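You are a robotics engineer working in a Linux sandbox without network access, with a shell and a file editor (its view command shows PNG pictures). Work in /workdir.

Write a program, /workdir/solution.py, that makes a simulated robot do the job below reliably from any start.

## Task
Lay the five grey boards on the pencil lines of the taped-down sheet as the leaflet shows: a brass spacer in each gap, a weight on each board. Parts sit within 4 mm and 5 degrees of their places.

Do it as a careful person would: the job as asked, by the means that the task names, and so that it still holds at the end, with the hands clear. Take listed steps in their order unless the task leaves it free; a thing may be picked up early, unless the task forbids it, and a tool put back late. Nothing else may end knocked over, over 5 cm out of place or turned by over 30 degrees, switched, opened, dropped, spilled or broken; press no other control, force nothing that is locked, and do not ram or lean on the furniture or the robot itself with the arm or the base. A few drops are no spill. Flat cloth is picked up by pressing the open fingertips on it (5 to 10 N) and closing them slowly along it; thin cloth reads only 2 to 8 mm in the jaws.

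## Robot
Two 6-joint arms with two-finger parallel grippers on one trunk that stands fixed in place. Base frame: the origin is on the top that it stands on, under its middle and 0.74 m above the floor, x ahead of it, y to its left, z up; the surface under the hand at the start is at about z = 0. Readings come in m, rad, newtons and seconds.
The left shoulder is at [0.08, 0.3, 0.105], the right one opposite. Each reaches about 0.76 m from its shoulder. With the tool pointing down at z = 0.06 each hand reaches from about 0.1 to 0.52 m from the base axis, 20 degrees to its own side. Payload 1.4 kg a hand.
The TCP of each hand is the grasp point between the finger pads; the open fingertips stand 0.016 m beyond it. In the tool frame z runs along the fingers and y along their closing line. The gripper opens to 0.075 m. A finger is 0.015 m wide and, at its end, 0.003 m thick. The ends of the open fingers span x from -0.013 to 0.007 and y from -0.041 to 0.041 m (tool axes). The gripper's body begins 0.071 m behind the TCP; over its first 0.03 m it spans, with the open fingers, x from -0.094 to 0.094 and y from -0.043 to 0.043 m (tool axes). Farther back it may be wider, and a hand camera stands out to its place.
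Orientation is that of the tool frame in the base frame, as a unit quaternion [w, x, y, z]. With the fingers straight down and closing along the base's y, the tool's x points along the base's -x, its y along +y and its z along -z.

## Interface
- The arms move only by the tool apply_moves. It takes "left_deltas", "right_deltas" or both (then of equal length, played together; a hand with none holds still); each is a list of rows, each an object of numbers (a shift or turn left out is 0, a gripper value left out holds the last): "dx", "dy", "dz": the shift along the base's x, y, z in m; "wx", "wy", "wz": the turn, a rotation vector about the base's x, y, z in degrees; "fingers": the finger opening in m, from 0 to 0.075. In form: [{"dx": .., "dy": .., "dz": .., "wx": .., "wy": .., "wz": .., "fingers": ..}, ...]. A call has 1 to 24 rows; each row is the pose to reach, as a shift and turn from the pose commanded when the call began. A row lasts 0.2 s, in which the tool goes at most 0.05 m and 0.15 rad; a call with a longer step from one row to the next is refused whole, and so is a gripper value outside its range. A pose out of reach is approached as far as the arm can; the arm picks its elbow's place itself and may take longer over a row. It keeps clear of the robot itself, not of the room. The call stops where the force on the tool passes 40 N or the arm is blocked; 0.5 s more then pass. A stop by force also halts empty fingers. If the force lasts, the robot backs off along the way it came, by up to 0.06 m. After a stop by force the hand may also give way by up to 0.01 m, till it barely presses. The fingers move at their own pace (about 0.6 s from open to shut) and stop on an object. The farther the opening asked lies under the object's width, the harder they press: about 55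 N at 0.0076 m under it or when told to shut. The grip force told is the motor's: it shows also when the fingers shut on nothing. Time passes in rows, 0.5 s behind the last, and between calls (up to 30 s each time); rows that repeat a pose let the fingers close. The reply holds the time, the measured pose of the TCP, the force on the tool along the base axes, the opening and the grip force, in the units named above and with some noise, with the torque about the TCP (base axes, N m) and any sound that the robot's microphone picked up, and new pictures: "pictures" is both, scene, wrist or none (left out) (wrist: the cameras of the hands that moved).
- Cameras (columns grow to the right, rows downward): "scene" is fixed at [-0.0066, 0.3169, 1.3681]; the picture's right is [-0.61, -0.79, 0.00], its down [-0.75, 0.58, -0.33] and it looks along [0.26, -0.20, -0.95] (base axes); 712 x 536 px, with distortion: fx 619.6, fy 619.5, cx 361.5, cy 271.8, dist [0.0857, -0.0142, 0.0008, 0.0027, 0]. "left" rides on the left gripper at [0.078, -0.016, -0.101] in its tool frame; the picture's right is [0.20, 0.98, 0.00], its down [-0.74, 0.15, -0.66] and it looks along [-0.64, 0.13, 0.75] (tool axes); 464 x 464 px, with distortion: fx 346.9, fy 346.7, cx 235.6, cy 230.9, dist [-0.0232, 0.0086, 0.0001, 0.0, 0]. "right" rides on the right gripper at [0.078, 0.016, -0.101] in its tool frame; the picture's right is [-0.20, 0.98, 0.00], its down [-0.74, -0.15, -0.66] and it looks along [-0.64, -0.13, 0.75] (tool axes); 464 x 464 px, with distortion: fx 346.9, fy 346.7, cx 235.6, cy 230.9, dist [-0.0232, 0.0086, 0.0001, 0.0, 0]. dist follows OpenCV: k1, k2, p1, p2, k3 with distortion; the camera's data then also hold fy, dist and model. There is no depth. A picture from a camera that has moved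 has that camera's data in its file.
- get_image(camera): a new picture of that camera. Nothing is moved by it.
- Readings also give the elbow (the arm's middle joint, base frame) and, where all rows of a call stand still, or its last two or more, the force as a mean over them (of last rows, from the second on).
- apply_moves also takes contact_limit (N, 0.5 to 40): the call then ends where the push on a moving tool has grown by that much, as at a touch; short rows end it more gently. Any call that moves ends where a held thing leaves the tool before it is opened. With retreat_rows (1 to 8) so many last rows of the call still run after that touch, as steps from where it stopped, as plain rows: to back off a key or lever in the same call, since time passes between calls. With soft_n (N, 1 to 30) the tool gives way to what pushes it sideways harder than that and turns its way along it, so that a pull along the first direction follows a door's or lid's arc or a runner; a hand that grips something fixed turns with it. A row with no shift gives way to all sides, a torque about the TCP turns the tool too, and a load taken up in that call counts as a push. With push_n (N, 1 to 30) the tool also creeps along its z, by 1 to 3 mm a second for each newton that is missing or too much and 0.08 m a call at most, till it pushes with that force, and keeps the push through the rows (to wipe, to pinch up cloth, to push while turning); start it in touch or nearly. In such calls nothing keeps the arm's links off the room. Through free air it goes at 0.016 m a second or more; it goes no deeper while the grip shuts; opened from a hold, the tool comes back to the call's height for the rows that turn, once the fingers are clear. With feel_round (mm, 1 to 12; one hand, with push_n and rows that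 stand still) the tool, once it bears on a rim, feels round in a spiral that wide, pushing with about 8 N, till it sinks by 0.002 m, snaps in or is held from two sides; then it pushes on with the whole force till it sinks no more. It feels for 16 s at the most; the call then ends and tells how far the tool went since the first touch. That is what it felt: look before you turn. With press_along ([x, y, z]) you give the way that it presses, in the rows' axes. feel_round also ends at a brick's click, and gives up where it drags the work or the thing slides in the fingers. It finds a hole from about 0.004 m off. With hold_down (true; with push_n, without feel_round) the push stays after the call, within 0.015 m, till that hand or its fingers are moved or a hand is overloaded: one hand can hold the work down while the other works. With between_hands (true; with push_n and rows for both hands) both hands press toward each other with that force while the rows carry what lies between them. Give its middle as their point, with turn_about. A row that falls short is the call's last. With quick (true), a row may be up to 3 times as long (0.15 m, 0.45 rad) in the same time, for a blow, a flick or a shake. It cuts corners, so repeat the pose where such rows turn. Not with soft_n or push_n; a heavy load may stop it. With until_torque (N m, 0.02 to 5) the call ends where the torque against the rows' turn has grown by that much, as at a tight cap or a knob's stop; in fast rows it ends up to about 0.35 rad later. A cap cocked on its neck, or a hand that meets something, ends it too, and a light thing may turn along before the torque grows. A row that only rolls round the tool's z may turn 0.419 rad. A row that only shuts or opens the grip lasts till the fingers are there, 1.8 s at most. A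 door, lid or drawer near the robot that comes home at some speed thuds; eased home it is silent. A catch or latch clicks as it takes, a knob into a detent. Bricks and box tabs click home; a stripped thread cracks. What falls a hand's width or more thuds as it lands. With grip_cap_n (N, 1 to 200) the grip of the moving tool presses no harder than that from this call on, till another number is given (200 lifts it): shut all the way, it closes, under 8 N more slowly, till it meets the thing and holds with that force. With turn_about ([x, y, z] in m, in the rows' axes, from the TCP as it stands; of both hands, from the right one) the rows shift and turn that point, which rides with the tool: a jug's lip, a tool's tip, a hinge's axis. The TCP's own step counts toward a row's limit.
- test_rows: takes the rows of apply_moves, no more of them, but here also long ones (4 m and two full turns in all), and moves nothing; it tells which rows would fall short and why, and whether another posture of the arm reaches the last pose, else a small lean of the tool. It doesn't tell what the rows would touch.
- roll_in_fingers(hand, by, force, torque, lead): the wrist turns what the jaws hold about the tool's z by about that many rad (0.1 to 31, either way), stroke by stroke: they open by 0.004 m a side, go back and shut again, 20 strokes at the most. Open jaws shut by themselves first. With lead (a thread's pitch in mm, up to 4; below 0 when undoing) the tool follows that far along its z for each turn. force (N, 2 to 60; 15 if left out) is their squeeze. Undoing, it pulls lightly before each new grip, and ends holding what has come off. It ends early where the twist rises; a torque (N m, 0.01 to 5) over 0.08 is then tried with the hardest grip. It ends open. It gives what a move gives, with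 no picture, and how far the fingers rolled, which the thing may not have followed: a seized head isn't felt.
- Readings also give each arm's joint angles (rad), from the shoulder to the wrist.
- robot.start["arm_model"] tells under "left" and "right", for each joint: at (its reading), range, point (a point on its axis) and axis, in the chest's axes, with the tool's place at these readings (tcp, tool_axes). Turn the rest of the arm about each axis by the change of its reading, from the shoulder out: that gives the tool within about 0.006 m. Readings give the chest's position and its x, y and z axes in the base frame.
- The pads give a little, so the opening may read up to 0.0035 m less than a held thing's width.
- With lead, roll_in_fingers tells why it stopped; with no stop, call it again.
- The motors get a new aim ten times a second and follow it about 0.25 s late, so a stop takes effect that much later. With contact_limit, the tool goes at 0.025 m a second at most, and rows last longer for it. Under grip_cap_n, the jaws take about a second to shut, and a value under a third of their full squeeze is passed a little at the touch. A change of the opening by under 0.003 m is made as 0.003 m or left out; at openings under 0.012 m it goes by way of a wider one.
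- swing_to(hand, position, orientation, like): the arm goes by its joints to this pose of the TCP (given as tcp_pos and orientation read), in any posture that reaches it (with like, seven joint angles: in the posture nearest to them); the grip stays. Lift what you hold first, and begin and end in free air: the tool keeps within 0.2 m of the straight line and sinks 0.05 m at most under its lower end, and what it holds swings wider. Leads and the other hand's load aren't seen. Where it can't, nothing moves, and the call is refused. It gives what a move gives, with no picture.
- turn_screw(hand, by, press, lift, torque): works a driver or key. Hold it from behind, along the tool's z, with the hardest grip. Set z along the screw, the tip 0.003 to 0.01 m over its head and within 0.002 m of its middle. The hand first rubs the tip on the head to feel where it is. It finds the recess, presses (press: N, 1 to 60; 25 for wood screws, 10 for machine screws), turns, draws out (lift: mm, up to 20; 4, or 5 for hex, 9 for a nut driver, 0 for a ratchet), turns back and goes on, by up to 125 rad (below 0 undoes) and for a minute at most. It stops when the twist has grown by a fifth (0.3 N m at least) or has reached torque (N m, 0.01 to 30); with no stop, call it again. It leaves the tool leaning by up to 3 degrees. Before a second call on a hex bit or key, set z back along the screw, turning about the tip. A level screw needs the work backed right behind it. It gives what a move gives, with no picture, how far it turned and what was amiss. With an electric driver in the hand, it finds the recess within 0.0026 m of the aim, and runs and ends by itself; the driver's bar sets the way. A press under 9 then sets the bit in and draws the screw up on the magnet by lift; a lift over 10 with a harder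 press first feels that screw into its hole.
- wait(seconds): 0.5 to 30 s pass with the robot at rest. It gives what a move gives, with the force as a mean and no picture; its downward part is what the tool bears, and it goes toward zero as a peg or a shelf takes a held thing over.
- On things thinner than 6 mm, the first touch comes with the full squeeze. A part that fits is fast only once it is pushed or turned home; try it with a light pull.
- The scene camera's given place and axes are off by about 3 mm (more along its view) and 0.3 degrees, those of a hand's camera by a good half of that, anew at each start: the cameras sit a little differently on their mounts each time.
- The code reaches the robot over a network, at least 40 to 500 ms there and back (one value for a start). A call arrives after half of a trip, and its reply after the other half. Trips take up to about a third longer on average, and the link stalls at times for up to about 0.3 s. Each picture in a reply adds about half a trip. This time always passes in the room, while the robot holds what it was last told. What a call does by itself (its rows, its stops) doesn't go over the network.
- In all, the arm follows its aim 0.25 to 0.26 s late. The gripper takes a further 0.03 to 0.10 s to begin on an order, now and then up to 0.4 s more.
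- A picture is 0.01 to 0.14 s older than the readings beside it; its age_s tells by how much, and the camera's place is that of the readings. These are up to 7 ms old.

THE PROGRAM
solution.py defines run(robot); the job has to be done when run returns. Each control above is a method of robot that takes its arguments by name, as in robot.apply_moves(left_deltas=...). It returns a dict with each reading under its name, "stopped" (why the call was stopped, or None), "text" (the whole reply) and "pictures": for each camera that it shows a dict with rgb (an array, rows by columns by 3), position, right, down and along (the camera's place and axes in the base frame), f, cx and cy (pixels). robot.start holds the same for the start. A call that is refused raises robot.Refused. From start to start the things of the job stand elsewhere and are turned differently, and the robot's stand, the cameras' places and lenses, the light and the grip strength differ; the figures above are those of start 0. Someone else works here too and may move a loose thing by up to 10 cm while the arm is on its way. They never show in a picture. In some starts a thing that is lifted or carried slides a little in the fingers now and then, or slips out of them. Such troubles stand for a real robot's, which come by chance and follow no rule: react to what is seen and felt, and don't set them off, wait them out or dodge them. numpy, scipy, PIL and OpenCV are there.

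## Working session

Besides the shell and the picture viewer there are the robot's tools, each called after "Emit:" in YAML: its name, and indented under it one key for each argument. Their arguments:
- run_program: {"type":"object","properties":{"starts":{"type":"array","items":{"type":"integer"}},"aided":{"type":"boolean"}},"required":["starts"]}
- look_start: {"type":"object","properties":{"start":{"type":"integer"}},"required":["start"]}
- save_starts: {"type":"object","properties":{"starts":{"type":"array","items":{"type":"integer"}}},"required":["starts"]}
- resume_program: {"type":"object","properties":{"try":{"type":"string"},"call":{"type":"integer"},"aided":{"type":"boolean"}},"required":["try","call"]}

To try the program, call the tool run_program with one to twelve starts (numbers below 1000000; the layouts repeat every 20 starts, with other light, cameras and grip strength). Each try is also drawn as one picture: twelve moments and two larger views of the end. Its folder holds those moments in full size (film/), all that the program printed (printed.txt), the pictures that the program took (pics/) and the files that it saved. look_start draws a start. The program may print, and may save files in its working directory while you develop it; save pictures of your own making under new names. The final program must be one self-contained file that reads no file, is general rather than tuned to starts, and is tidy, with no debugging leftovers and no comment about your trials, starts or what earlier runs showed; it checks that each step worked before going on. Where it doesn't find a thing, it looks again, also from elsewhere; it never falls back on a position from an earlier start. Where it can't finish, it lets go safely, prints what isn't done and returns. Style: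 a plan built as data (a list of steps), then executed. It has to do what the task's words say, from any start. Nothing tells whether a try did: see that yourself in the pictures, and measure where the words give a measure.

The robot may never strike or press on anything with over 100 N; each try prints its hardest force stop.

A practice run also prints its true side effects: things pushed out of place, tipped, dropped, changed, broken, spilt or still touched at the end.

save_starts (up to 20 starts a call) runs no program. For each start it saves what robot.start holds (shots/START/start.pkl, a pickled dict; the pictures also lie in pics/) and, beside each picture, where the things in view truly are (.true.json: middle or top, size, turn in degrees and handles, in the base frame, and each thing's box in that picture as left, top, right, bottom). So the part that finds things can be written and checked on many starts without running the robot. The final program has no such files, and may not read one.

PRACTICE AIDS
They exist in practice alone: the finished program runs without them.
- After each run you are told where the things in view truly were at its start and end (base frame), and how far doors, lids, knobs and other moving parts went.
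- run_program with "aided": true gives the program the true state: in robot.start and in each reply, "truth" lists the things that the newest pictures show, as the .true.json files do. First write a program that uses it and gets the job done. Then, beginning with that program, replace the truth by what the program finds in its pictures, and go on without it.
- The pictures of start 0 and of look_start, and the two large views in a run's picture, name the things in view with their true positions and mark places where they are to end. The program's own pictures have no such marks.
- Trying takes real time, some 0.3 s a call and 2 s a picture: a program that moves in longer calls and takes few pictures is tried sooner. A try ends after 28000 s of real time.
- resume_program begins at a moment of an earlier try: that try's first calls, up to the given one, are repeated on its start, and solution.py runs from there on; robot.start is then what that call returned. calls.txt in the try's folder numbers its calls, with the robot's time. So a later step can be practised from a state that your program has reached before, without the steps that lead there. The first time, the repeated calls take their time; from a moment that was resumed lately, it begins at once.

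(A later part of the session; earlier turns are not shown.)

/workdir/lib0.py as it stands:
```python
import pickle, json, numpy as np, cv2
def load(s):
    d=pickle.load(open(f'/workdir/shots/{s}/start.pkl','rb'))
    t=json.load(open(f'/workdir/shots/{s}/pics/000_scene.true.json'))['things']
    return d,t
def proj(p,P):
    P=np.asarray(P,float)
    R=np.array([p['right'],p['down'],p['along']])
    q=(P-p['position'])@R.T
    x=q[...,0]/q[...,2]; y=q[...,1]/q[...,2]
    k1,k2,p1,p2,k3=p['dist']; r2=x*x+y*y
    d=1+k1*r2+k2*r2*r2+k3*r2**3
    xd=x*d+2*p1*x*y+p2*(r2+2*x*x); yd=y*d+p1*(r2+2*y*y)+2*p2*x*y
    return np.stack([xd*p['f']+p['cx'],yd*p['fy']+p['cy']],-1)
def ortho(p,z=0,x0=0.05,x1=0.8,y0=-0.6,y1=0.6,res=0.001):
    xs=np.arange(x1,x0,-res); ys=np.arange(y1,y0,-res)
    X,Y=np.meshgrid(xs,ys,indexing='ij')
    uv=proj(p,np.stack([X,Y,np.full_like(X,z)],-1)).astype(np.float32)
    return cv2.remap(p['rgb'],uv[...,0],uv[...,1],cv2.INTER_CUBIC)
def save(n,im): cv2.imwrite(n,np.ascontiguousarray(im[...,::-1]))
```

View /workdir/v/o0.png

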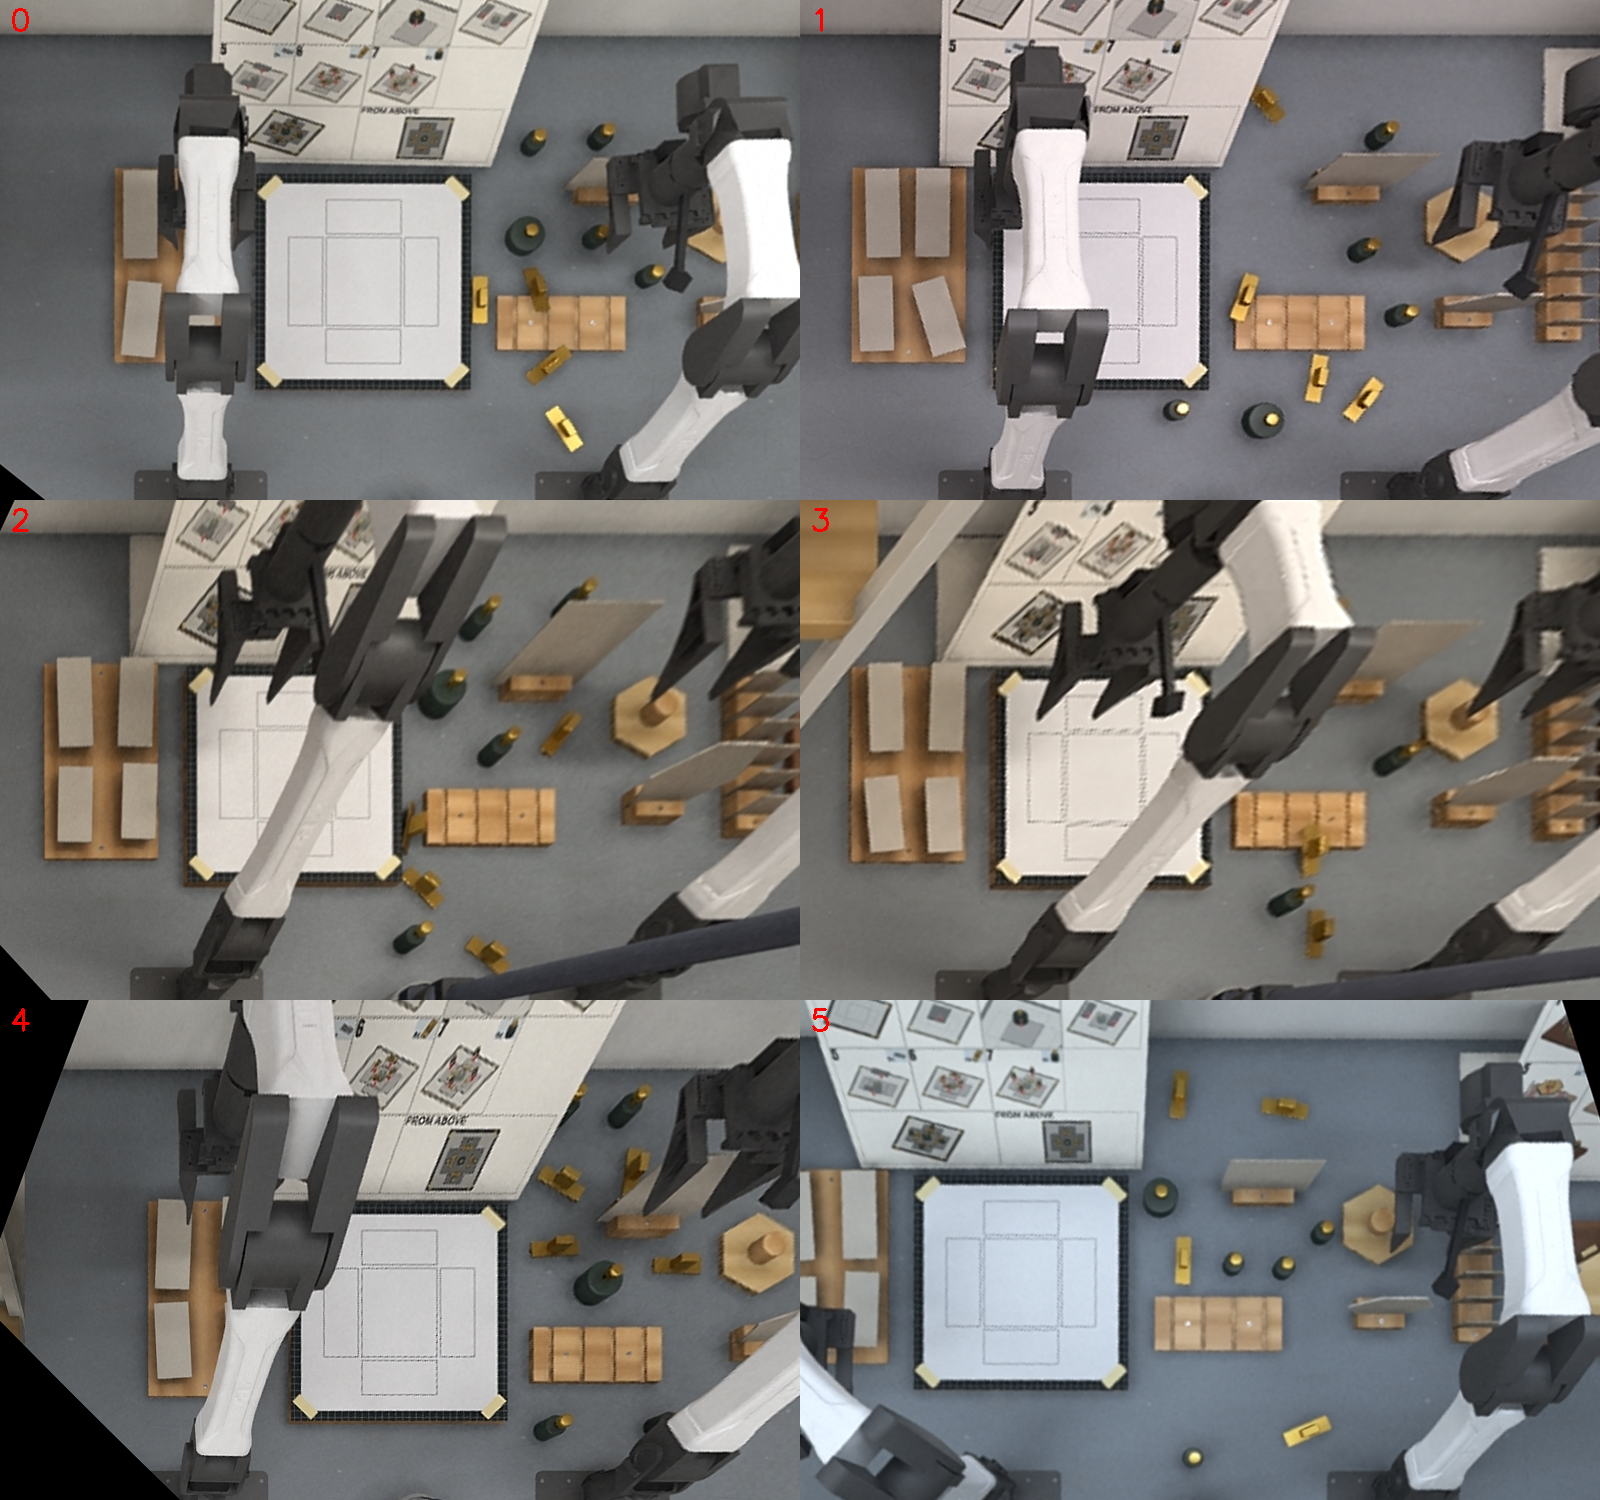

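View /workdir/v/o1.png

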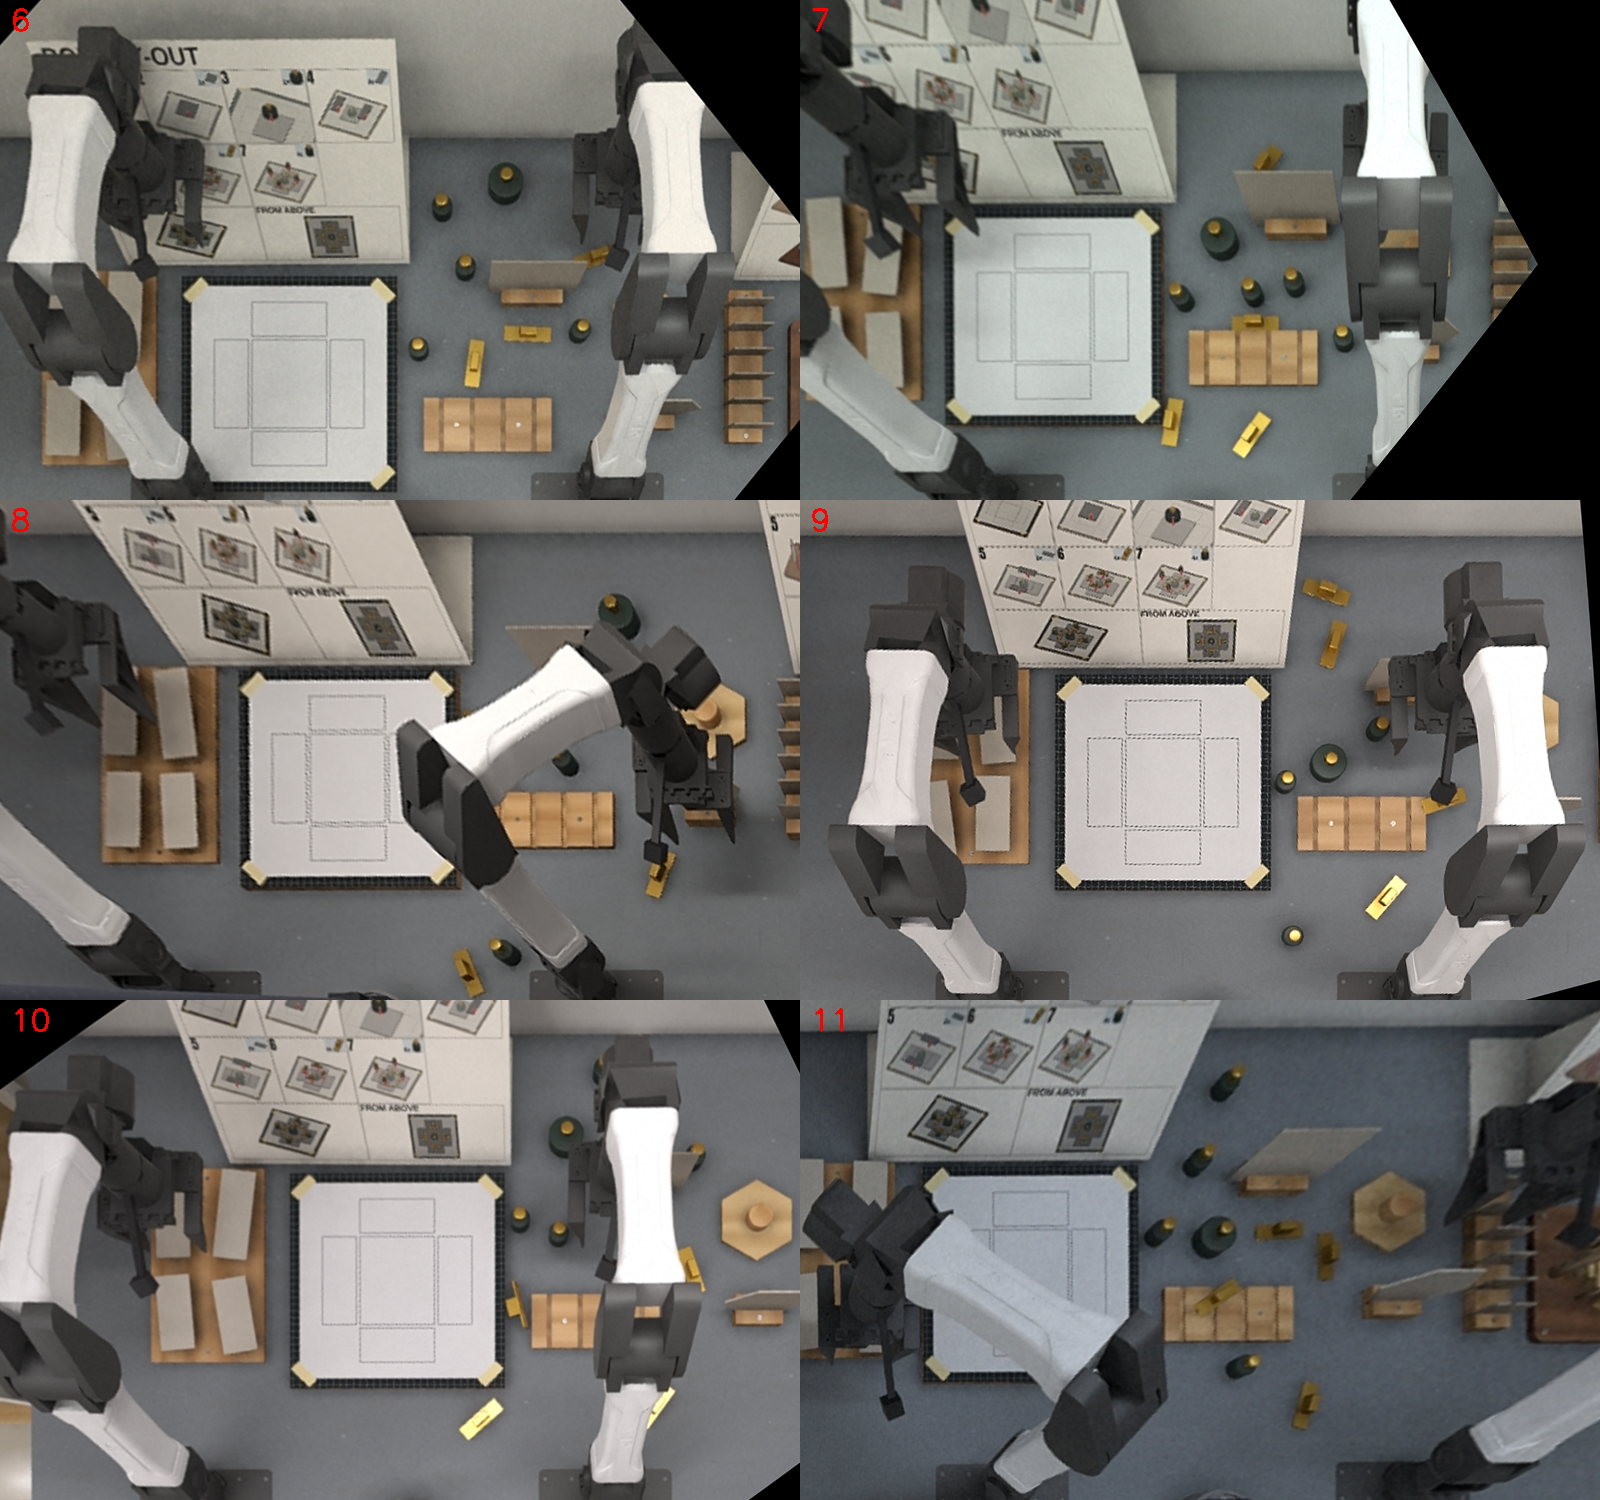

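View /workdir/v/o2.png

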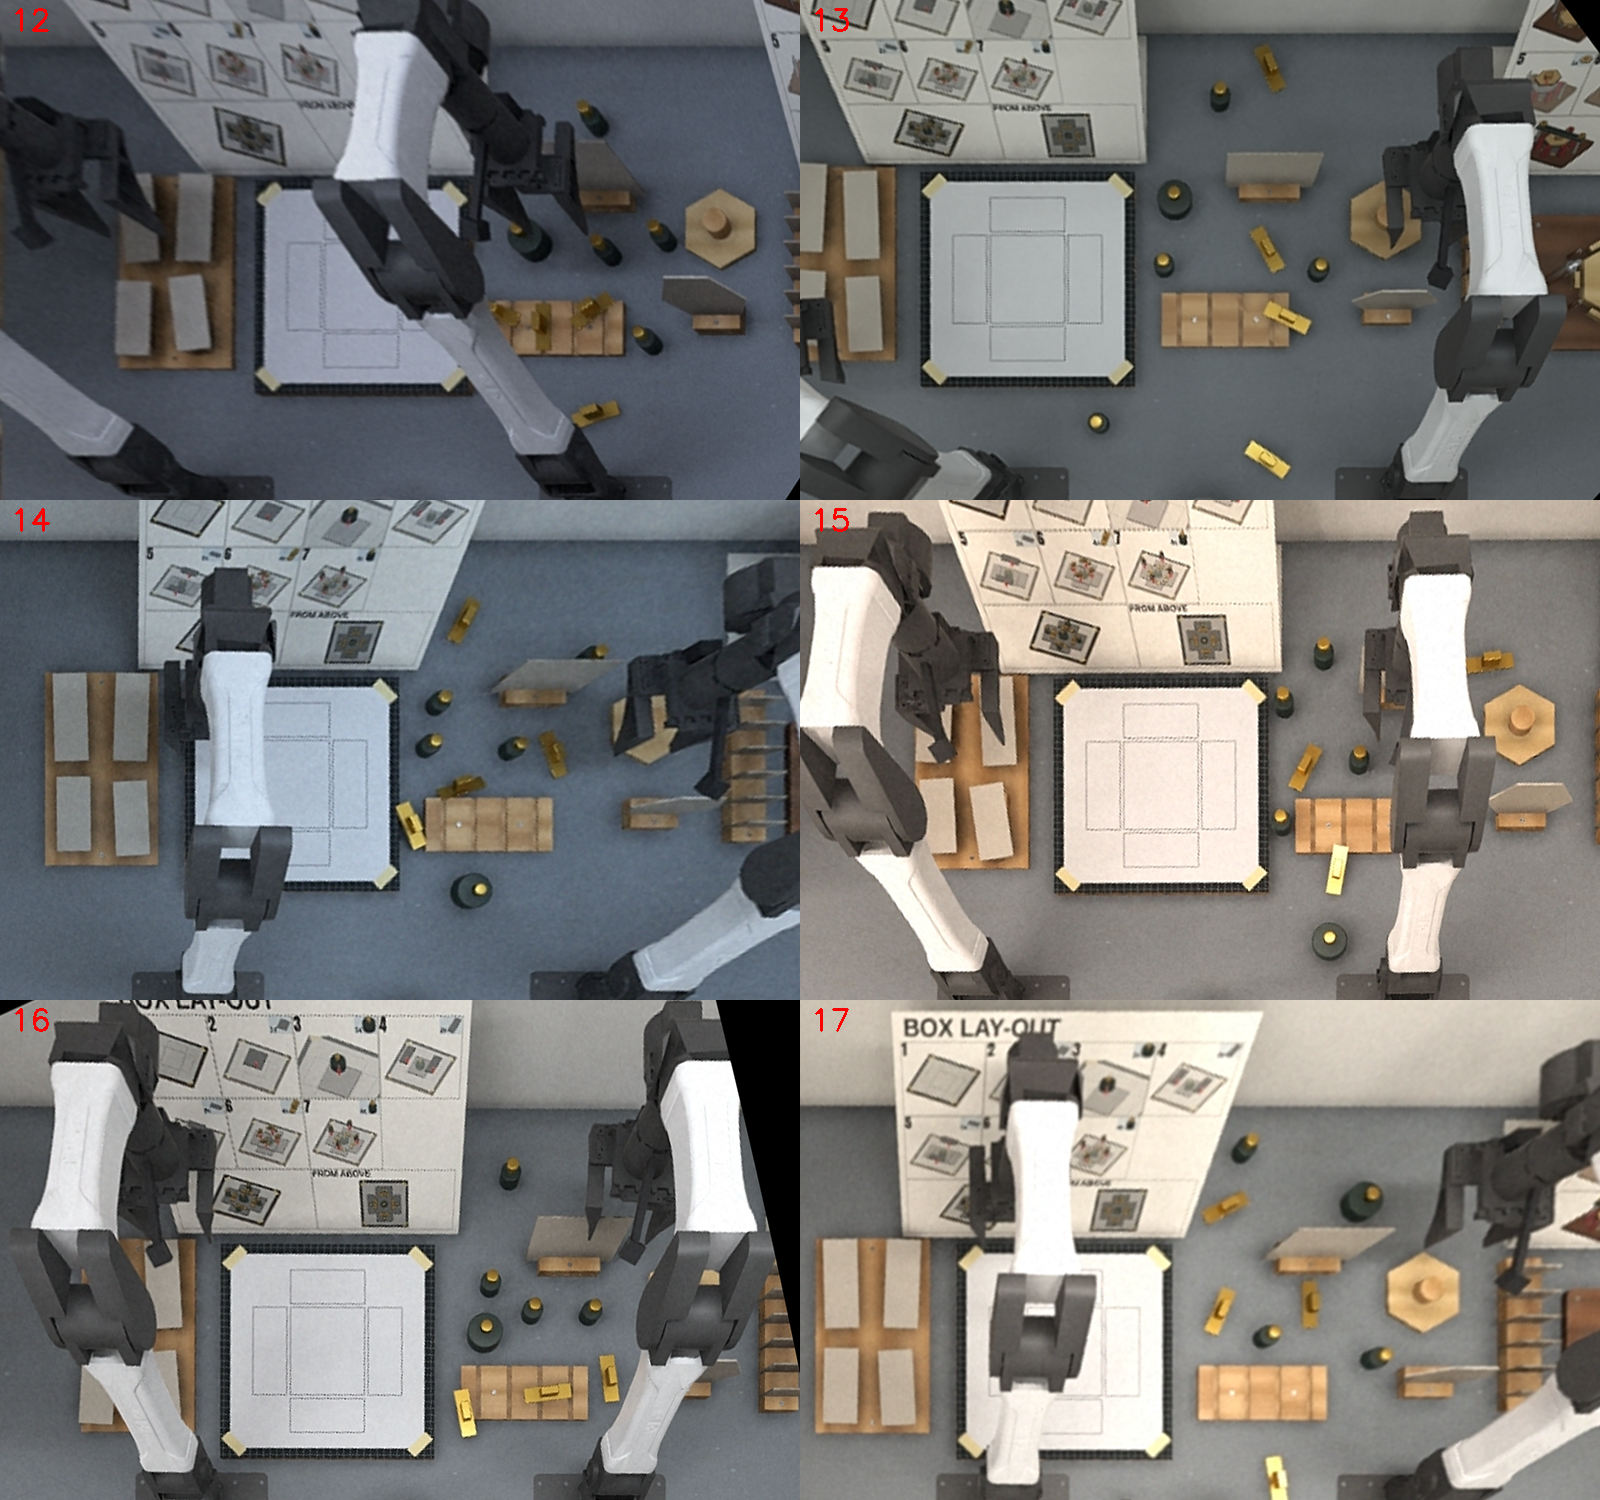

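```bash
cd /workdir; python3 -c "
from lib0 import *
for s in range(20):
    d,t=load(s)
    seen=[]
    for c in ('scene','left','right'):
        for x in json.load(open(f'shots/{s}/pics/000_{c}.true.json'))['things']:
            k=(x['name'],tuple(x['centre']))
            if k not in [a for a,b in seen]: seen.append((k,x))
    print('==',s)
    for n in ['grey floor board','long wall board','short wall board','brass spacer','large iron weight','small iron weight']:
        print(' ',n[:11],' '.join('(%d %d %d y%d%s)'%(*[round(1000*c) for c in x['centre']],x['yaw'],' T%d'%x['tilt'] if x['tilt'] else '') for k,x in seen if k[0]==n))
"
```

```text
== 0
  grey floor  (515 -300 61 y0 T90)
  long wall b (470 391 21 y-90) (472 300 21 y-92)
  short wall  (316 389 21 y-95) (315 306 21 y-92)
  brass space (366 -197 19 y102 T13) (350 -116 12 y-90) (250 -217 16 y-139 T16) (158 -242 12 y124)
  large iron  (442 -179 22 y1)
  small iron  (383 -362 22 y47) (580 -190 22 y-31) (441 -283 22 y-69) (589 -290 22 y-124)
== 1
  grey floor  (515 -200 61 y0 T90)
  long wall b (471 483 21 y-89) (472 410 21 y-90)
  short wall  (324 492 21 y-88) (320 401 21 y-73)
  brass space (644 -84 12 y133) (233 -162 12 y80) (351 -50 21 y-109) (201 -232 12 y51)
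  large iron  (168 -78 22 y-25)
  small iron  (589 -249 22 y68) (325 -279 22 y-2) (184 50 22 y-151) (421 -224 22 y63)
== 2
  grey floor  (515 -200 61 y0 T90)
  long wall b (472 490 21 y-88) (472 400 21 y-92)
  short wall  (322 490 21 y-91) (327 396 21 y-92)
  brass space (442 -244 12 y53) (110 -135 12 y141) (297 -18 14 y-100 T39) (212 -37 12 y-44)
  large iron  (492 -59 22 y-100)
  small iron  (408 -137 22 y-115) (598 -109 22 y178) (623 -248 22 y-71) (128 -9 22 y86)
== 3
  grey floor  (515 -200 61 y0 T90)
  long wall b (472 490 21 y-88) (472 400 21 y-92)
  short wall  (314 492 21 y-85) (313 405 21 y-87)
  brass space (147 -164 12 y87) (266 -148 19 y103 T13)
  large iron  
  small iron  (399 -266 22 y-40) (189 -110 22 y-151)
== 4
  grey floor  (465 -350 61 y0 T90)
  long wall b (419 344 21 y-92) (422 250 21 y-92)
  short wall  (279 346 21 y-87) (279 243 21 y-88)
  brass space (425 -226 12 y3) (522 -235 12 y149) (539 -342 12 y83) (399 -409 12 y-1)
  large iron  (367 -282 22 y84)
  small iron  (154 -211 22 y126) (621 -322 22 y-77) (623 -231 22 y63) (158 -375 22 y100)
== 5
  grey floor  (515 -100 61 y0 T90)
  long wall b (469 592 21 y-86) (472 498 21 y-89)
  short wall  (324 586 21 y-89) (332 495 21 y-92)
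  brass space (661 24 12 y-96) (155 -170 12 y-157) (640 -135 12 y-9) (411 17 12 y88)
  large iron  (501 53 22 y-92)
  small iron  (397 -131 22 y11) (403 -56 22 y72) (114 4 22 y17) (450 -189 22 y-170)
== 6
  grey floor  (365 -200 61 y0 T90)
  long wall b (322 490 21 y-88) (322 400 21 y-92)
  short wall  (172 490 21 y-91) (167 406 21 y-83)
  brass space (258 -115 12 y83) (302 -195 12 y178) (-30 -193 12 y-155) (417 -300 12 y19)
  large iron  (522 -161 22 y145)
  small iron  (485 -67 22 y-138) (303 -271 22 y32) (276 -32 22 y95) (396 -101 22 y-77)
== 7
  grey floor  (465 -150 61 y0 T90)
  long wall b (429 533 21 y-86) (419 451 21 y-96)
  short wall  (279 535 21 y-84) (272 450 21 y-87)
  brass space (171 37 12 y-100) (152 -81 12 y55) (317 -87 12 y-180) (549 -101 12 y-123)
  large iron  (438 -38 22 y-102)
  small iron  (372 -147 22 y-1) (357 -86 22 y-133) (350 18 22 y8) (290 -219 22 y168)
== 8
  grey floor  (515 -300 61 y0 T90)
  long wall b (469 385 21 y-91) (464 305 21 y-84)
  short wall  (324 382 21 y-91) (322 300 21 y-87)
  brass space (90 -112 12 y112) (236 -398 12 y-111)
  large iron  (610 -344 22 y112)
  small iron  (115 -174 22 y-150) (398 -262 22 y-9)
== 9
  grey floor  (515 -300 61 y0 T90)
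  long wall b (471 385 21 y-90) (465 306 21 y-85)
  short wall  (318 394 21 y-83) (327 309 21 y-90)
  brass space (583 -193 12 y-108) (661 -183 12 y162) (206 -272 12 y49) (349 -358 17 y-162 T9)
  large iron  (403 -184 22 y11)
  small iron  (375 -121 22 y153) (148 -132 22 y82) (453 -257 22 y-52)
== 10
  grey floor  (515 -350 61 y0 T90)
  long wall b (472 340 21 y-88) (470 248 21 y-96)
  short wall  (326 336 21 y-85) (322 248 21 y-80)
  brass space (336 -166 9 y104 T105) (169 -114 12 y42) (391 -428 12 y-71) (189 -375 12 y-126)
  large iron  (586 -241 22 y57)
  small iron  (683 -296 22 y-47) (555 -430 22 y170) (463 -172 22 y-140) (442 -230 22 y-124)
== 11
  grey floor  (515 -100 61 y0 T90)
  long wall b (476 593 21 y-91) (472 500 21 y-92)
  short wall  (318 585 21 y-83) (312 491 21 y-90)
  brass space (337 -15 21 y35) (179 -152 12 y-105) (439 -114 12 y-178) (401 -183 12 y-90)
  large iron  (426 -10 22 y66)
  small iron  (234 -50 22 y-173) (433 71 22 y-10) (649 -28 22 y133) (537 14 22 y-41)
== 12
  grey floor  (515 -300 61 y0 T90)
  long wall b (471 383 21 y-84) (472 300 21 y-92)
  short wall  (322 390 21 y-91) (330 306 21 y-83)
  brass space (337 -143 21 y-22) (315 -212 19 y-90) (338 -286 21 y37) (186 -287 12 y18)
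  large iron  (444 -193 22 y10)
  small iron  (447 -393 22 y177) (622 -289 22 y-141) (426 -309 22 y-118) (292 -372 22 y30)
== 13
  grey floor  (515 -100 61 y0 T90)
  long wall b (478 583 21 y-93) (467 503 21 y-88)
  short wall  (330 584 21 y-94) (321 499 21 y-87)
  brass space (693 -102 12 y-66) (106 -99 12 y-34) (422 -98 12 y-61) (317 -127 21 y-26)
  large iron  (492 40 22 y157)
  small iron  (395 56 22 y139) (160 153 22 y-180) (643 -27 22 y41) (388 -173 22 y-172)
== 14
  grey floor  (515 -200 61 y0 T90)
  long wall b (472 490 21 y-88) (472 400 21 y-92)
  short wall  (329 485 21 y-90) (322 400 21 y-87)
  brass space (313 -17 20 y113 T4) (374 -93 14 y-163 T32) (624 -101 12 y-118) (421 -235 12 y109)
  large iron  (214 -106 22 y-170)
  small iron  (431 -43 22 y153) (427 -167 22 y73) (495 -57 22 y57) (561 -283 22 y160)
== 15
  grey floor  (515 -300 61 y0 T90)
  long wall b (472 392 21 y-93) (467 299 21 y-87)
  short wall  (327 388 21 y-87) (319 308 21 y-82)
  brass space (442 -329 12 y59) (559 -432 12 y7) (247 -202 17 y80 T9) (404 -155 12 y63)
  large iron  (140 -190 22 y-177)
  small iron  (317 -120 22 y30) (409 -235 22 y-120) (566 -183 22 y123) (495 -124 22 y11)
== 16
  grey floor  (418 -250 61 y0 T87)
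  long wall b (366 438 21 y-86) (369 352 21 y-87)
  short wall  (218 448 21 y-93) (215 353 21 y-85)
  brass space (183 -96 21 y101) (213 -219 21 y-173) (238 -314 12 y97) (19 -148 12 y149)
  large iron  (302 -125 22 y180)
  small iron  (335 -195 22 y-92) (538 -162 22 y-123) (375 -133 22 y14) (333 -283 22 y-13)
== 17
  grey floor  (415 -150 61 y0 T90)
  long wall b (372 540 21 y-88) (372 450 21 y-92)
  short wall  (222 540 21 y-91) (220 457 21 y-87)
  brass space (493 -32 12 y-153) (338 -23 12 y-113) (86 -108 12 y99) (348 -157 12 y91)
  large iron  (497 -230 22 y-23)
  small iron  (574 -56 22 y-178) (265 -249 22 y105) (297 -88 22 y91) (40 120 22 y-23)
== 18
  grey floor  (465 -300 61 y0 T90)
  long wall b (419 391 21 y-96) (422 300 21 y-92)
  short wall  (275 389 21 y-99) (278 298 21 y-81)
  brass space (148 -227 12 y-147) (193 -196 9 y-2 T105) (310 -286 20 y95 T15) (489 -187 12 y-85)
  large iron  (353 -347 22 y107)
  small iron  (380 -208 22 y128) (418 -350 22 y174) (617 -342 22 y-172) (624 -212 22 y162)
== 19
  grey floor  (515 -100 61 y0 T90)
  long wall b (472 590 21 y-88) (465 505 21 y-96)
  short wall  (322 590 21 y-92) (320 497 21 y-84)
  brass space (507 33 12 y45) (172 -74 12 y-13) (315 -58 19 y-90) (395 -142 12 y-1)
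  large iron  (415 20 22 y-139)
  small iron  (446 -62 22 y-137) (552 -179 22 y-128) (386 -62 22 y152) (457 -166 22 y-32)
```

```bash
cd /workdir; cat > base.py <<'E'
import numpy as np, cv2, pickle, json
from scipy.spatial.transform import Rotation as Rot
def qR(q): return Rot.from_quat([q[1],q[2],q[3],q[0]]).as_matrix()
def Rq(R):
    q=Rot.from_matrix(R).as_quat(); return [float(q[3]),float(q[0]),float(q[1]),float(q[2])]
DOWN=np.diag([-1.,1,-1])
def Rz(d): return Rot.from_euler('z',d,degrees=True).as_matrix()
def Ry(d): return Rot.from_euler('y',d,degrees=True).as_matrix()
def Rx(d): return Rot.from_euler('x',d,degrees=True).as_matrix()
class Bot:
    def __init__(s,robot):
        s.r=robot; s.last=robot.start; s.log=[]
        s.cmd={h:(np.array(s.last[h+'_tcp_pos']),qR(s.last[h+'_orientation'])) for h in('left','right')}
    def pose(s,h): return np.array(s.last[h+'_tcp_pos']),qR(s.last[h+'_orientation'])
    def rec(s,r,tag=''):
        s.last=r; s.log.append((tag,{k:v for k,v in r.items()})); return r
    def move(s,h,p,R,fingers=None,step=0.04,hold=2,**kw):
        p0,R0=s.cmd[h]; d=np.array(p)-p0; w=Rot.from_matrix(R@R0.T).as_rotvec()
        n=max(1,int(np.ceil(max(np.linalg.norm(d)/step,np.linalg.norm(w)/0.13))))
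        if n+hold>24:
            s.move(h,p0+d/2,Rot.from_rotvec(w/2).as_matrix()@R0,fingers,step,0); return s.move(h,p,R,fingers,step,hold,**kw)
        rows=[]
        for i in list(range(1,n+1))+[n]*hold:
            row=dict(zip(('dx','dy','dz','wx','wy','wz'),map(float,np.r_[d*i/n,np.degrees(w)*i/n])))
            if fingers is not None: row['fingers']=fingers
            rows.append(row)
        r=s.rec(s.r.apply_moves(**{h+'_deltas':rows},**kw))
        s.cmd[h]=(np.array(p),R) if not r['stopped'] else s.pose(h)
        pp,RR=s.pose(h)
        print(h,'->',np.round(p,4),'err',np.round((pp-p)*1000,1),np.round(np.degrees(Rot.from_matrix(RR@R.T).as_rotvec()),1),'F',r[h+'_ft_force'],'w',r[h+'_width'],r[h+'_gripper_force'],r['stopped'],'t',r['t'])
        return r
    def dump(s,n='log.pkl'): pickle.dump(s.log,open(n,'wb'))
E
cat > mk.sh <<'E'
#!/bin/bash
cat base.py "$@" > solution.py
E
chmod +x mk.sh
cat > e1.py <<'E'
def run(robot):
    b=Bot(robot)
    print([m for m in dir(robot) if not m.startswith('_')])
    b.move('left',[0.4,0.3,0.22],DOWN)
    r=b.move('left',[0.45,0.15,0.25],Ry(-30)@DOWN,pictures='wrist')
    print(r['text']); print(r.keys())
    b.move('left',[0.52,0.17,0.2],Ry(-30)@DOWN,pictures='wrist')
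    b.move('left',[0.52,0.03,0.2],Ry(-30)@DOWN,pictures='wrist')
    b.move('left',[0.50,0.05,0.1],Ry(-20)@DOWN,pictures='wrist')
    b.move('left',[0.35,0.05,0.2],Ry(20)@DOWN,pictures='wrist')
    b.move('left',[0.3,0.15,0.15],Rz(90)@Ry(0)@DOWN,pictures='wrist')
    b.move('left',[0.38,0.27,0.06],Rz(90)@Ry(-25)@DOWN,pictures='wrist')
    b.move('left',[0.3,0.3,0.25],DOWN)
    b.move('right',[0.4,-0.3,0.2],DOWN)
    b.move('right',[0.3,-0.2,0.12],DOWN,pictures='wrist')
    r=b.move('right',[0.33,-0.15,0.06],Ry(-15)@DOWN,pictures='both')
    r=robot.get_image(camera='right'); print(r.keys(), r['text'])
    print(robot.test_rows(right_deltas=[dict(dx=0.4,dz=0.05)]))
    b.dump()
E
./mk.sh e1.py
```

```text
(no output)
```

Emit:
run_program:
  starts: [0]
  aided: true

```text
start 0: the program ran to its end; ended at 21 s after 14 calls; force stops 1, the hardest at 50 N; side effects: lay spacer is still touched; picture: runs/003_start0/film.png
truly, at the start (base frame, m): grey floor board middle [0.515, -0.3, 0.061], turned 0.0 degrees; long wall board middle [0.47, 0.391, 0.021], turned -90.0 degrees; long wall board middle [0.472, 0.3, 0.021], turned -92.0 degrees; short wall board middle [0.316, 0.389, 0.021], turned -95.0 degrees; short wall board middle [0.315, 0.306, 0.021], turned -92.0 degrees; brass spacer middle [0.366, -0.197, 0.019], turned 102.0 degrees; brass spacer middle [0.35, -0.116, 0.012], turned -90.0 degrees; brass spacer middle [0.25, -0.217, 0.016], turned -139.0 degrees; brass spacer middle [0.158, -0.242, 0.012], turned 124.0 degrees; large iron weight middle [0.442, -0.179, 0.022], turned 1.0 degrees; small iron weight middle [0.383, -0.362, 0.022], turned 47.0 degrees; small iron weight middle [0.58, -0.19, 0.022], turned -31.0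 degrees; small iron weight middle [0.441, -0.283, 0.022], turned -69.0 degrees; small iron weight middle [0.589, -0.29, 0.022], turned -124.0 degrees; six-sided bottom board middle [0.33, -0.475, 0.059], turned -180.0 degrees; pressing pad middle [0.465, -0.475, 0.015], turned -90.0 degrees
truly, at the end (base frame, m): grey floor board middle [0.515, -0.3, 0.061], turned 0.0 degrees; long wall board middle [0.47, 0.391, 0.021], turned -90.0 degrees; long wall board middle [0.472, 0.3, 0.021], turned -92.0 degrees; short wall board middle [0.316, 0.389, 0.021], turned -95.0 degrees; short wall board middle [0.315, 0.306, 0.021], turned -92.0 degrees; brass spacer middle [0.372, -0.196, 0.018], turned 99.0 degrees; brass spacer middle [0.35, -0.118, 0.012], turned -90.0 degrees; brass spacer middle [0.25, -0.217, 0.016], turned -139.0 degrees; brass spacer middle [0.158, -0.242, 0.012], turned 124.0 degrees; large iron weight middle [0.442, -0.179, 0.022], turned 1.0 degrees; small iron weight middle [0.383, -0.362, 0.022], turned 47.0 degrees; small iron weight middle [0.58, -0.19, 0.022], turned -31.0 degrees; small iron weight middle [0.441, -0.283, 0.022], turned -69.0 degrees; small iron weight middle [0.589, -0.29, 0.022], turned -124.0 degrees; six-sided bottom board middle [0.33, -0.475, 0.059], turned -180.0 degrees; pressing pad middle [0.465, -0.475, 0.015], turned -90.0 degrees
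(row 1: the arm can't take that pose from this posture; short by 0.169 m and 0.0 rad; no clear posture reaches the last pose from here)", 'truth': [{'name': 'grey floor board', 'centre': [0.515, -0.3, 0.061], 'size': [0.11, 0.13, 0.002], 'yaw': 0.0, 'tilt': 90, 'foot_top_z': [0.006, 0.116]}, {'name': 'long wall board', 'centre': [0.47, 0.391, 0.021], 'size': [0.05, 0.13, 0.002], 'yaw': -90.0, 'tilt': 0, 'foot_top_z': [0.02, 0.023]}, {'name': 'long wall board', 'centre': [0.472, 0.3, 0.021], 'size': [0.05, 0.13, 0.002], 'yaw': -92.0, 'tilt': 0, 'foot_top_z': [0.02, 0.023]}, {'name': 'short wall board', 'centre': [0.316, 0.389, 0.021], 'size': [0.05, 0.11, 0.002], 'yaw': -95.0, 'tilt': 0, 'foot_top_z': [0.02, 0.023]}, {'name': 'short wall board', 'centre': [0.315, 0.306, 0.021], 'size': [0.05, 0.11, 0.002], 'yaw': -92.0, 'tilt': 0, 'foot_top_z': [0.02, 0.023]}, {'name': 'brass spacer', 'centre': [0.372, -0.196, 0.018], 'size': [0.022, 0.07, 0.023], 'yaw': 99.0, 'tilt': 11, 'foot_top_z': [0.0, 0.036]}, {'name': 'brass spacer', 'centre': [0.35, -0.118, 0.012], 'size': [0.022, 0.07, 0.023], 'yaw': -90.0, 'tilt': 14, 'foot_top_z': [-0.002, 0.025]}, {'name': 'brass spacer', 'centre': [0.25, -0.217, 0.016], 'size': [0.022, 0.07, 0.023], 'yaw': -139.0, 'tilt': 16, 'foot_top_z': [-0.002, 0.034]}, {'name': 'brass spacer', 'centre': [0.158, -0.242, 0.012], 'size': [0.022, 0.07, 0.023], 'yaw': 124.0, 'tilt': 0, 'foot_top_z': [0.0, 0.023]}, {'name': 'large iron weight', 'centre': [0.442, -0.179, 0.022], 'size': [0.052, 0.052, 0.044], 'yaw': 1.0, 'tilt': 0, 'foot_top_z': [0.0, 0.044]}, {'name': 'small iron weight', 'centre': [0.383, -0.362, 0.022], 'size': [0.03, 0.03, 0.044], 'yaw': 47.0, 'tilt': 0, 'foot_top_z': [0.0, 0.044]}, {'name': 'small iron weight', 'centre': [0.58, -0.19, 0.022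], 'size': [0.03, 0.03, 0.044], 'yaw': -31.0, 'tilt': 0, 'foot_top_z': [0.0, 0.044]}, {'name': 'small iron weight', 'centre': [0.441, -0.283, 0.022], 'size': [0.03, 0.03, 0.044], 'yaw': -69.0, 'tilt': 0, 'foot_top_z': [0.0, 0.044]}, {'name': 'small iron weight', 'centre': [0.589, -0.29, 0.022], 'size': [0.03, 0.03, 0.044], 'yaw': -124.0, 'tilt': 0, 'foot_top_z': [0.0, 0.044]}, {'name': 'six-sided bottom board', 'centre': [0.33, -0.475, 0.059], 'size': [0.106, 0.122, 0.003], 'yaw': -180.0, 'tilt': 90, 'foot_top_z': [0.006, 0.112]}, {'name': 'pressing pad', 'centre': [0.465, -0.475, 0.015], 'size': [0.104, 0.12, 0.029], 'yaw': -90.0, 'tilt': 0, 'foot_top_z': [0.0, 0.029]}], 'pictures': {}}
```

```bash
cd /workdir; ls runs/003_start0 runs/003_start0/pics; cut -c1-400 runs/003_start0/printed.txt; cat runs/003_start0/calls.txt | cut -c1-200
```

```text
runs/003_start0:
calls.txt
film
film.png
log.pkl
pics
printed.txt
solution.py

runs/003_start0/pics:
000_left.json
000_left.png
000_right.json
000_right.png
000_scene.json
000_scene.png
002_left.json
002_left.png
003_left.json
003_left.png
004_left.json
004_left.png
006_left.json
006_left.png
007_left.json
007_left.png
008_left.json
008_left.png
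010_left.json
010_left.png
013_right.json
013_right.png
015_right.json
015_right.png
015_scene.json
015_scene.png
016_right.json
016_right.png
['Refused', 'start']
left -> [0.4  0.3  0.22] err [ -3.9  -3.7 -68.8] [-0.3  0.1  0. ] F [-0.9, 0.0, -1.3] w 0.075 0.1 None t 1.0
left -> [0.45 0.15 0.25] err [ -2.8  -3.9 -70.9] [-0.1  1.  -0.5] F [1.1, -0.4, 1.2] w 0.075 0.0 None t 3.0
t: 3.0
left_tcp_pos: [0.4472, 0.1461, 0.1791]
left_orientation: [0.25, 0.004, 0.968, -0.002]
left_ft_force: [1.1, -0.4, 1.2]
left_mean force: [1.01, -0.39, 0.67]
left_wrist_torque: [-0.03, 0.01, -0.05]
left_width: 0.075
left_gripper_force: 0.0
left_joint angles: [0.419, 0.3, 0.0, 1.293, 1.079, 1.765, 0.365]
left_elbow: [0.149, 0.26, 0.3569]
right_tcp_pos: [0.3975, -0.2966, 0.1219]
right_orientation: [-0.012, 0.003, 1.0, 0.002]
right_ft_force: [0.0, -0.9, -1.2]
right_mean force: [0.15, 0.24, -0.3]
right_wrist_torque: [0.0, -0.01, -0.01]
right_width: 0.075
right_gripper_force: 0.1
right_joint angles: [0.007, 0.452, 0.0, 1.285, 1.428, 1.567, 0.012]
right_elbow: [0.1948, -0.299, 0.342]
left joints allow a turn about the tool's z of: [2.443, -1.745]
chest position: [0.0001, -0.0, 0.105]
chest axes: [[1.0, 0.0, 0.0], [0.0, 1.0, 0.0], [0.0, 0.0, 1.0]]
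dict_keys(['stopped', 'text', 't', 'left_tcp_pos', 'left_orientation', 'left_ft_force', 'left_mean force', 'left_wrist_torque', 'left_width', 'left_gripper_force', 'left_joint angles', 'left_elbow', 'right_tcp_pos', 'right_orientation', 'right_ft_force', 'right_mean force', 'right_wrist_torque', 'right_width', 'right_gripper_force', 'right_joint angles', 'right_elbow', "left joints allow a turn ab
left -> [0.52 0.17 0.2 ] err [ -4.2  -3.3 -67.8] [0.  0.6 0. ] F [-2.4, 1.4, -1.1] w 0.075 0.0 None t 4.5
left -> [0.52 0.03 0.2 ] err [ -1.5  -4.5 -68.4] [-0.1  0.5 -0.1] F [-0.7, 0.5, -0.6] w 0.075 0.1 None t 6.3
left -> [0.5  0.05 0.1 ] err [ -1.2  -4.5 -66.1] [-0.6 -0.4  0.2] F [-0.3, 0.1, 1.1] w 0.075 0.0 None t 7.9
left -> [0.35 0.05 0.2 ] err [  86.8   -8.  -121.5] [ -1.8 -23.8   0.3] F [0.2, 0.0, 0.3] w 0.075 0.0 None t 9.1
left -> [0.3  0.15 0.15] err [  81.1   -7.3 -118.7] [19.2 -0.8 -2.1] F [0.8, -2.1, 3.0] w 0.075 0.1 None t 12.7
left -> [0.38 0.27 0.06] err [   9.6 -118.5  -25.1] [-4.5  7.3 -9.7] F [0.6, -0.5, 4.7] w 0.0748 0.0 stopped in row 5 (left hand): the force on the tool passed its limit at 50 N (the readings are from after the stop); the commanded pose is now the measured one t 14.5
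left -> [0.3  0.3  0.25] err [ 24.  -26.6 -59.5] [ 3.8 -4.9 17.3] F [-0.7, 0.2, -1.5] w 0.075 0.0 None t 16.9
right -> [ 0.4 -0.3  0.2] err [ -3.4   2.9 -51.5] [ 0.1  0.7 -0.2] F [0.2, 0.1, -0.8] w 0.075 0.0 None t 17.6
right -> [ 0.3  -0.2   0.12] err [ -0.4   3.4 -49.9] [ 0.2  1.  -0.1] F [1.0, 0.5, -0.1] w 0.075 0.0 None t 19.6
right -> [ 0.33 -0.15  0.06] err [ -9.7  -7.5 -36.8] [-2.4  2.  -0.1] F [-2.6, 0.3, 13.2] w 0.075 0.1 None t 21.2
dict_keys(['stopped', 'text', 'taken', 'truth', 'pictures']) taken
{'stopped': None, 'text': "right hand would fall short: row 1 (row 1: the arm can't take that pose from this posture; short by 0.169 m and 0.0 rad; no clear posture reaches the last pose from here)", 'right hand would fall short': "row 1 (row 1: the arm can't take that pose from this posture; short by 0.169 m and 0.0 rad; no clear posture reaches the last pose from here)", 'truth': [{'name': 'grey
1 1.0 s apply_moves
2 3.0 s apply_moves
3 4.5 s apply_moves
4 6.3 s apply_moves
5 7.9 s apply_moves
6 9.1 s apply_moves
7 12.7 s apply_moves
8 14.5 s apply_moves
9 16.9 s apply_moves
10 17.6 s apply_moves
11 19.6 s apply_moves
12 21.2 s apply_moves
13 21.3 s get_image
14 21.4 s test_rows
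```

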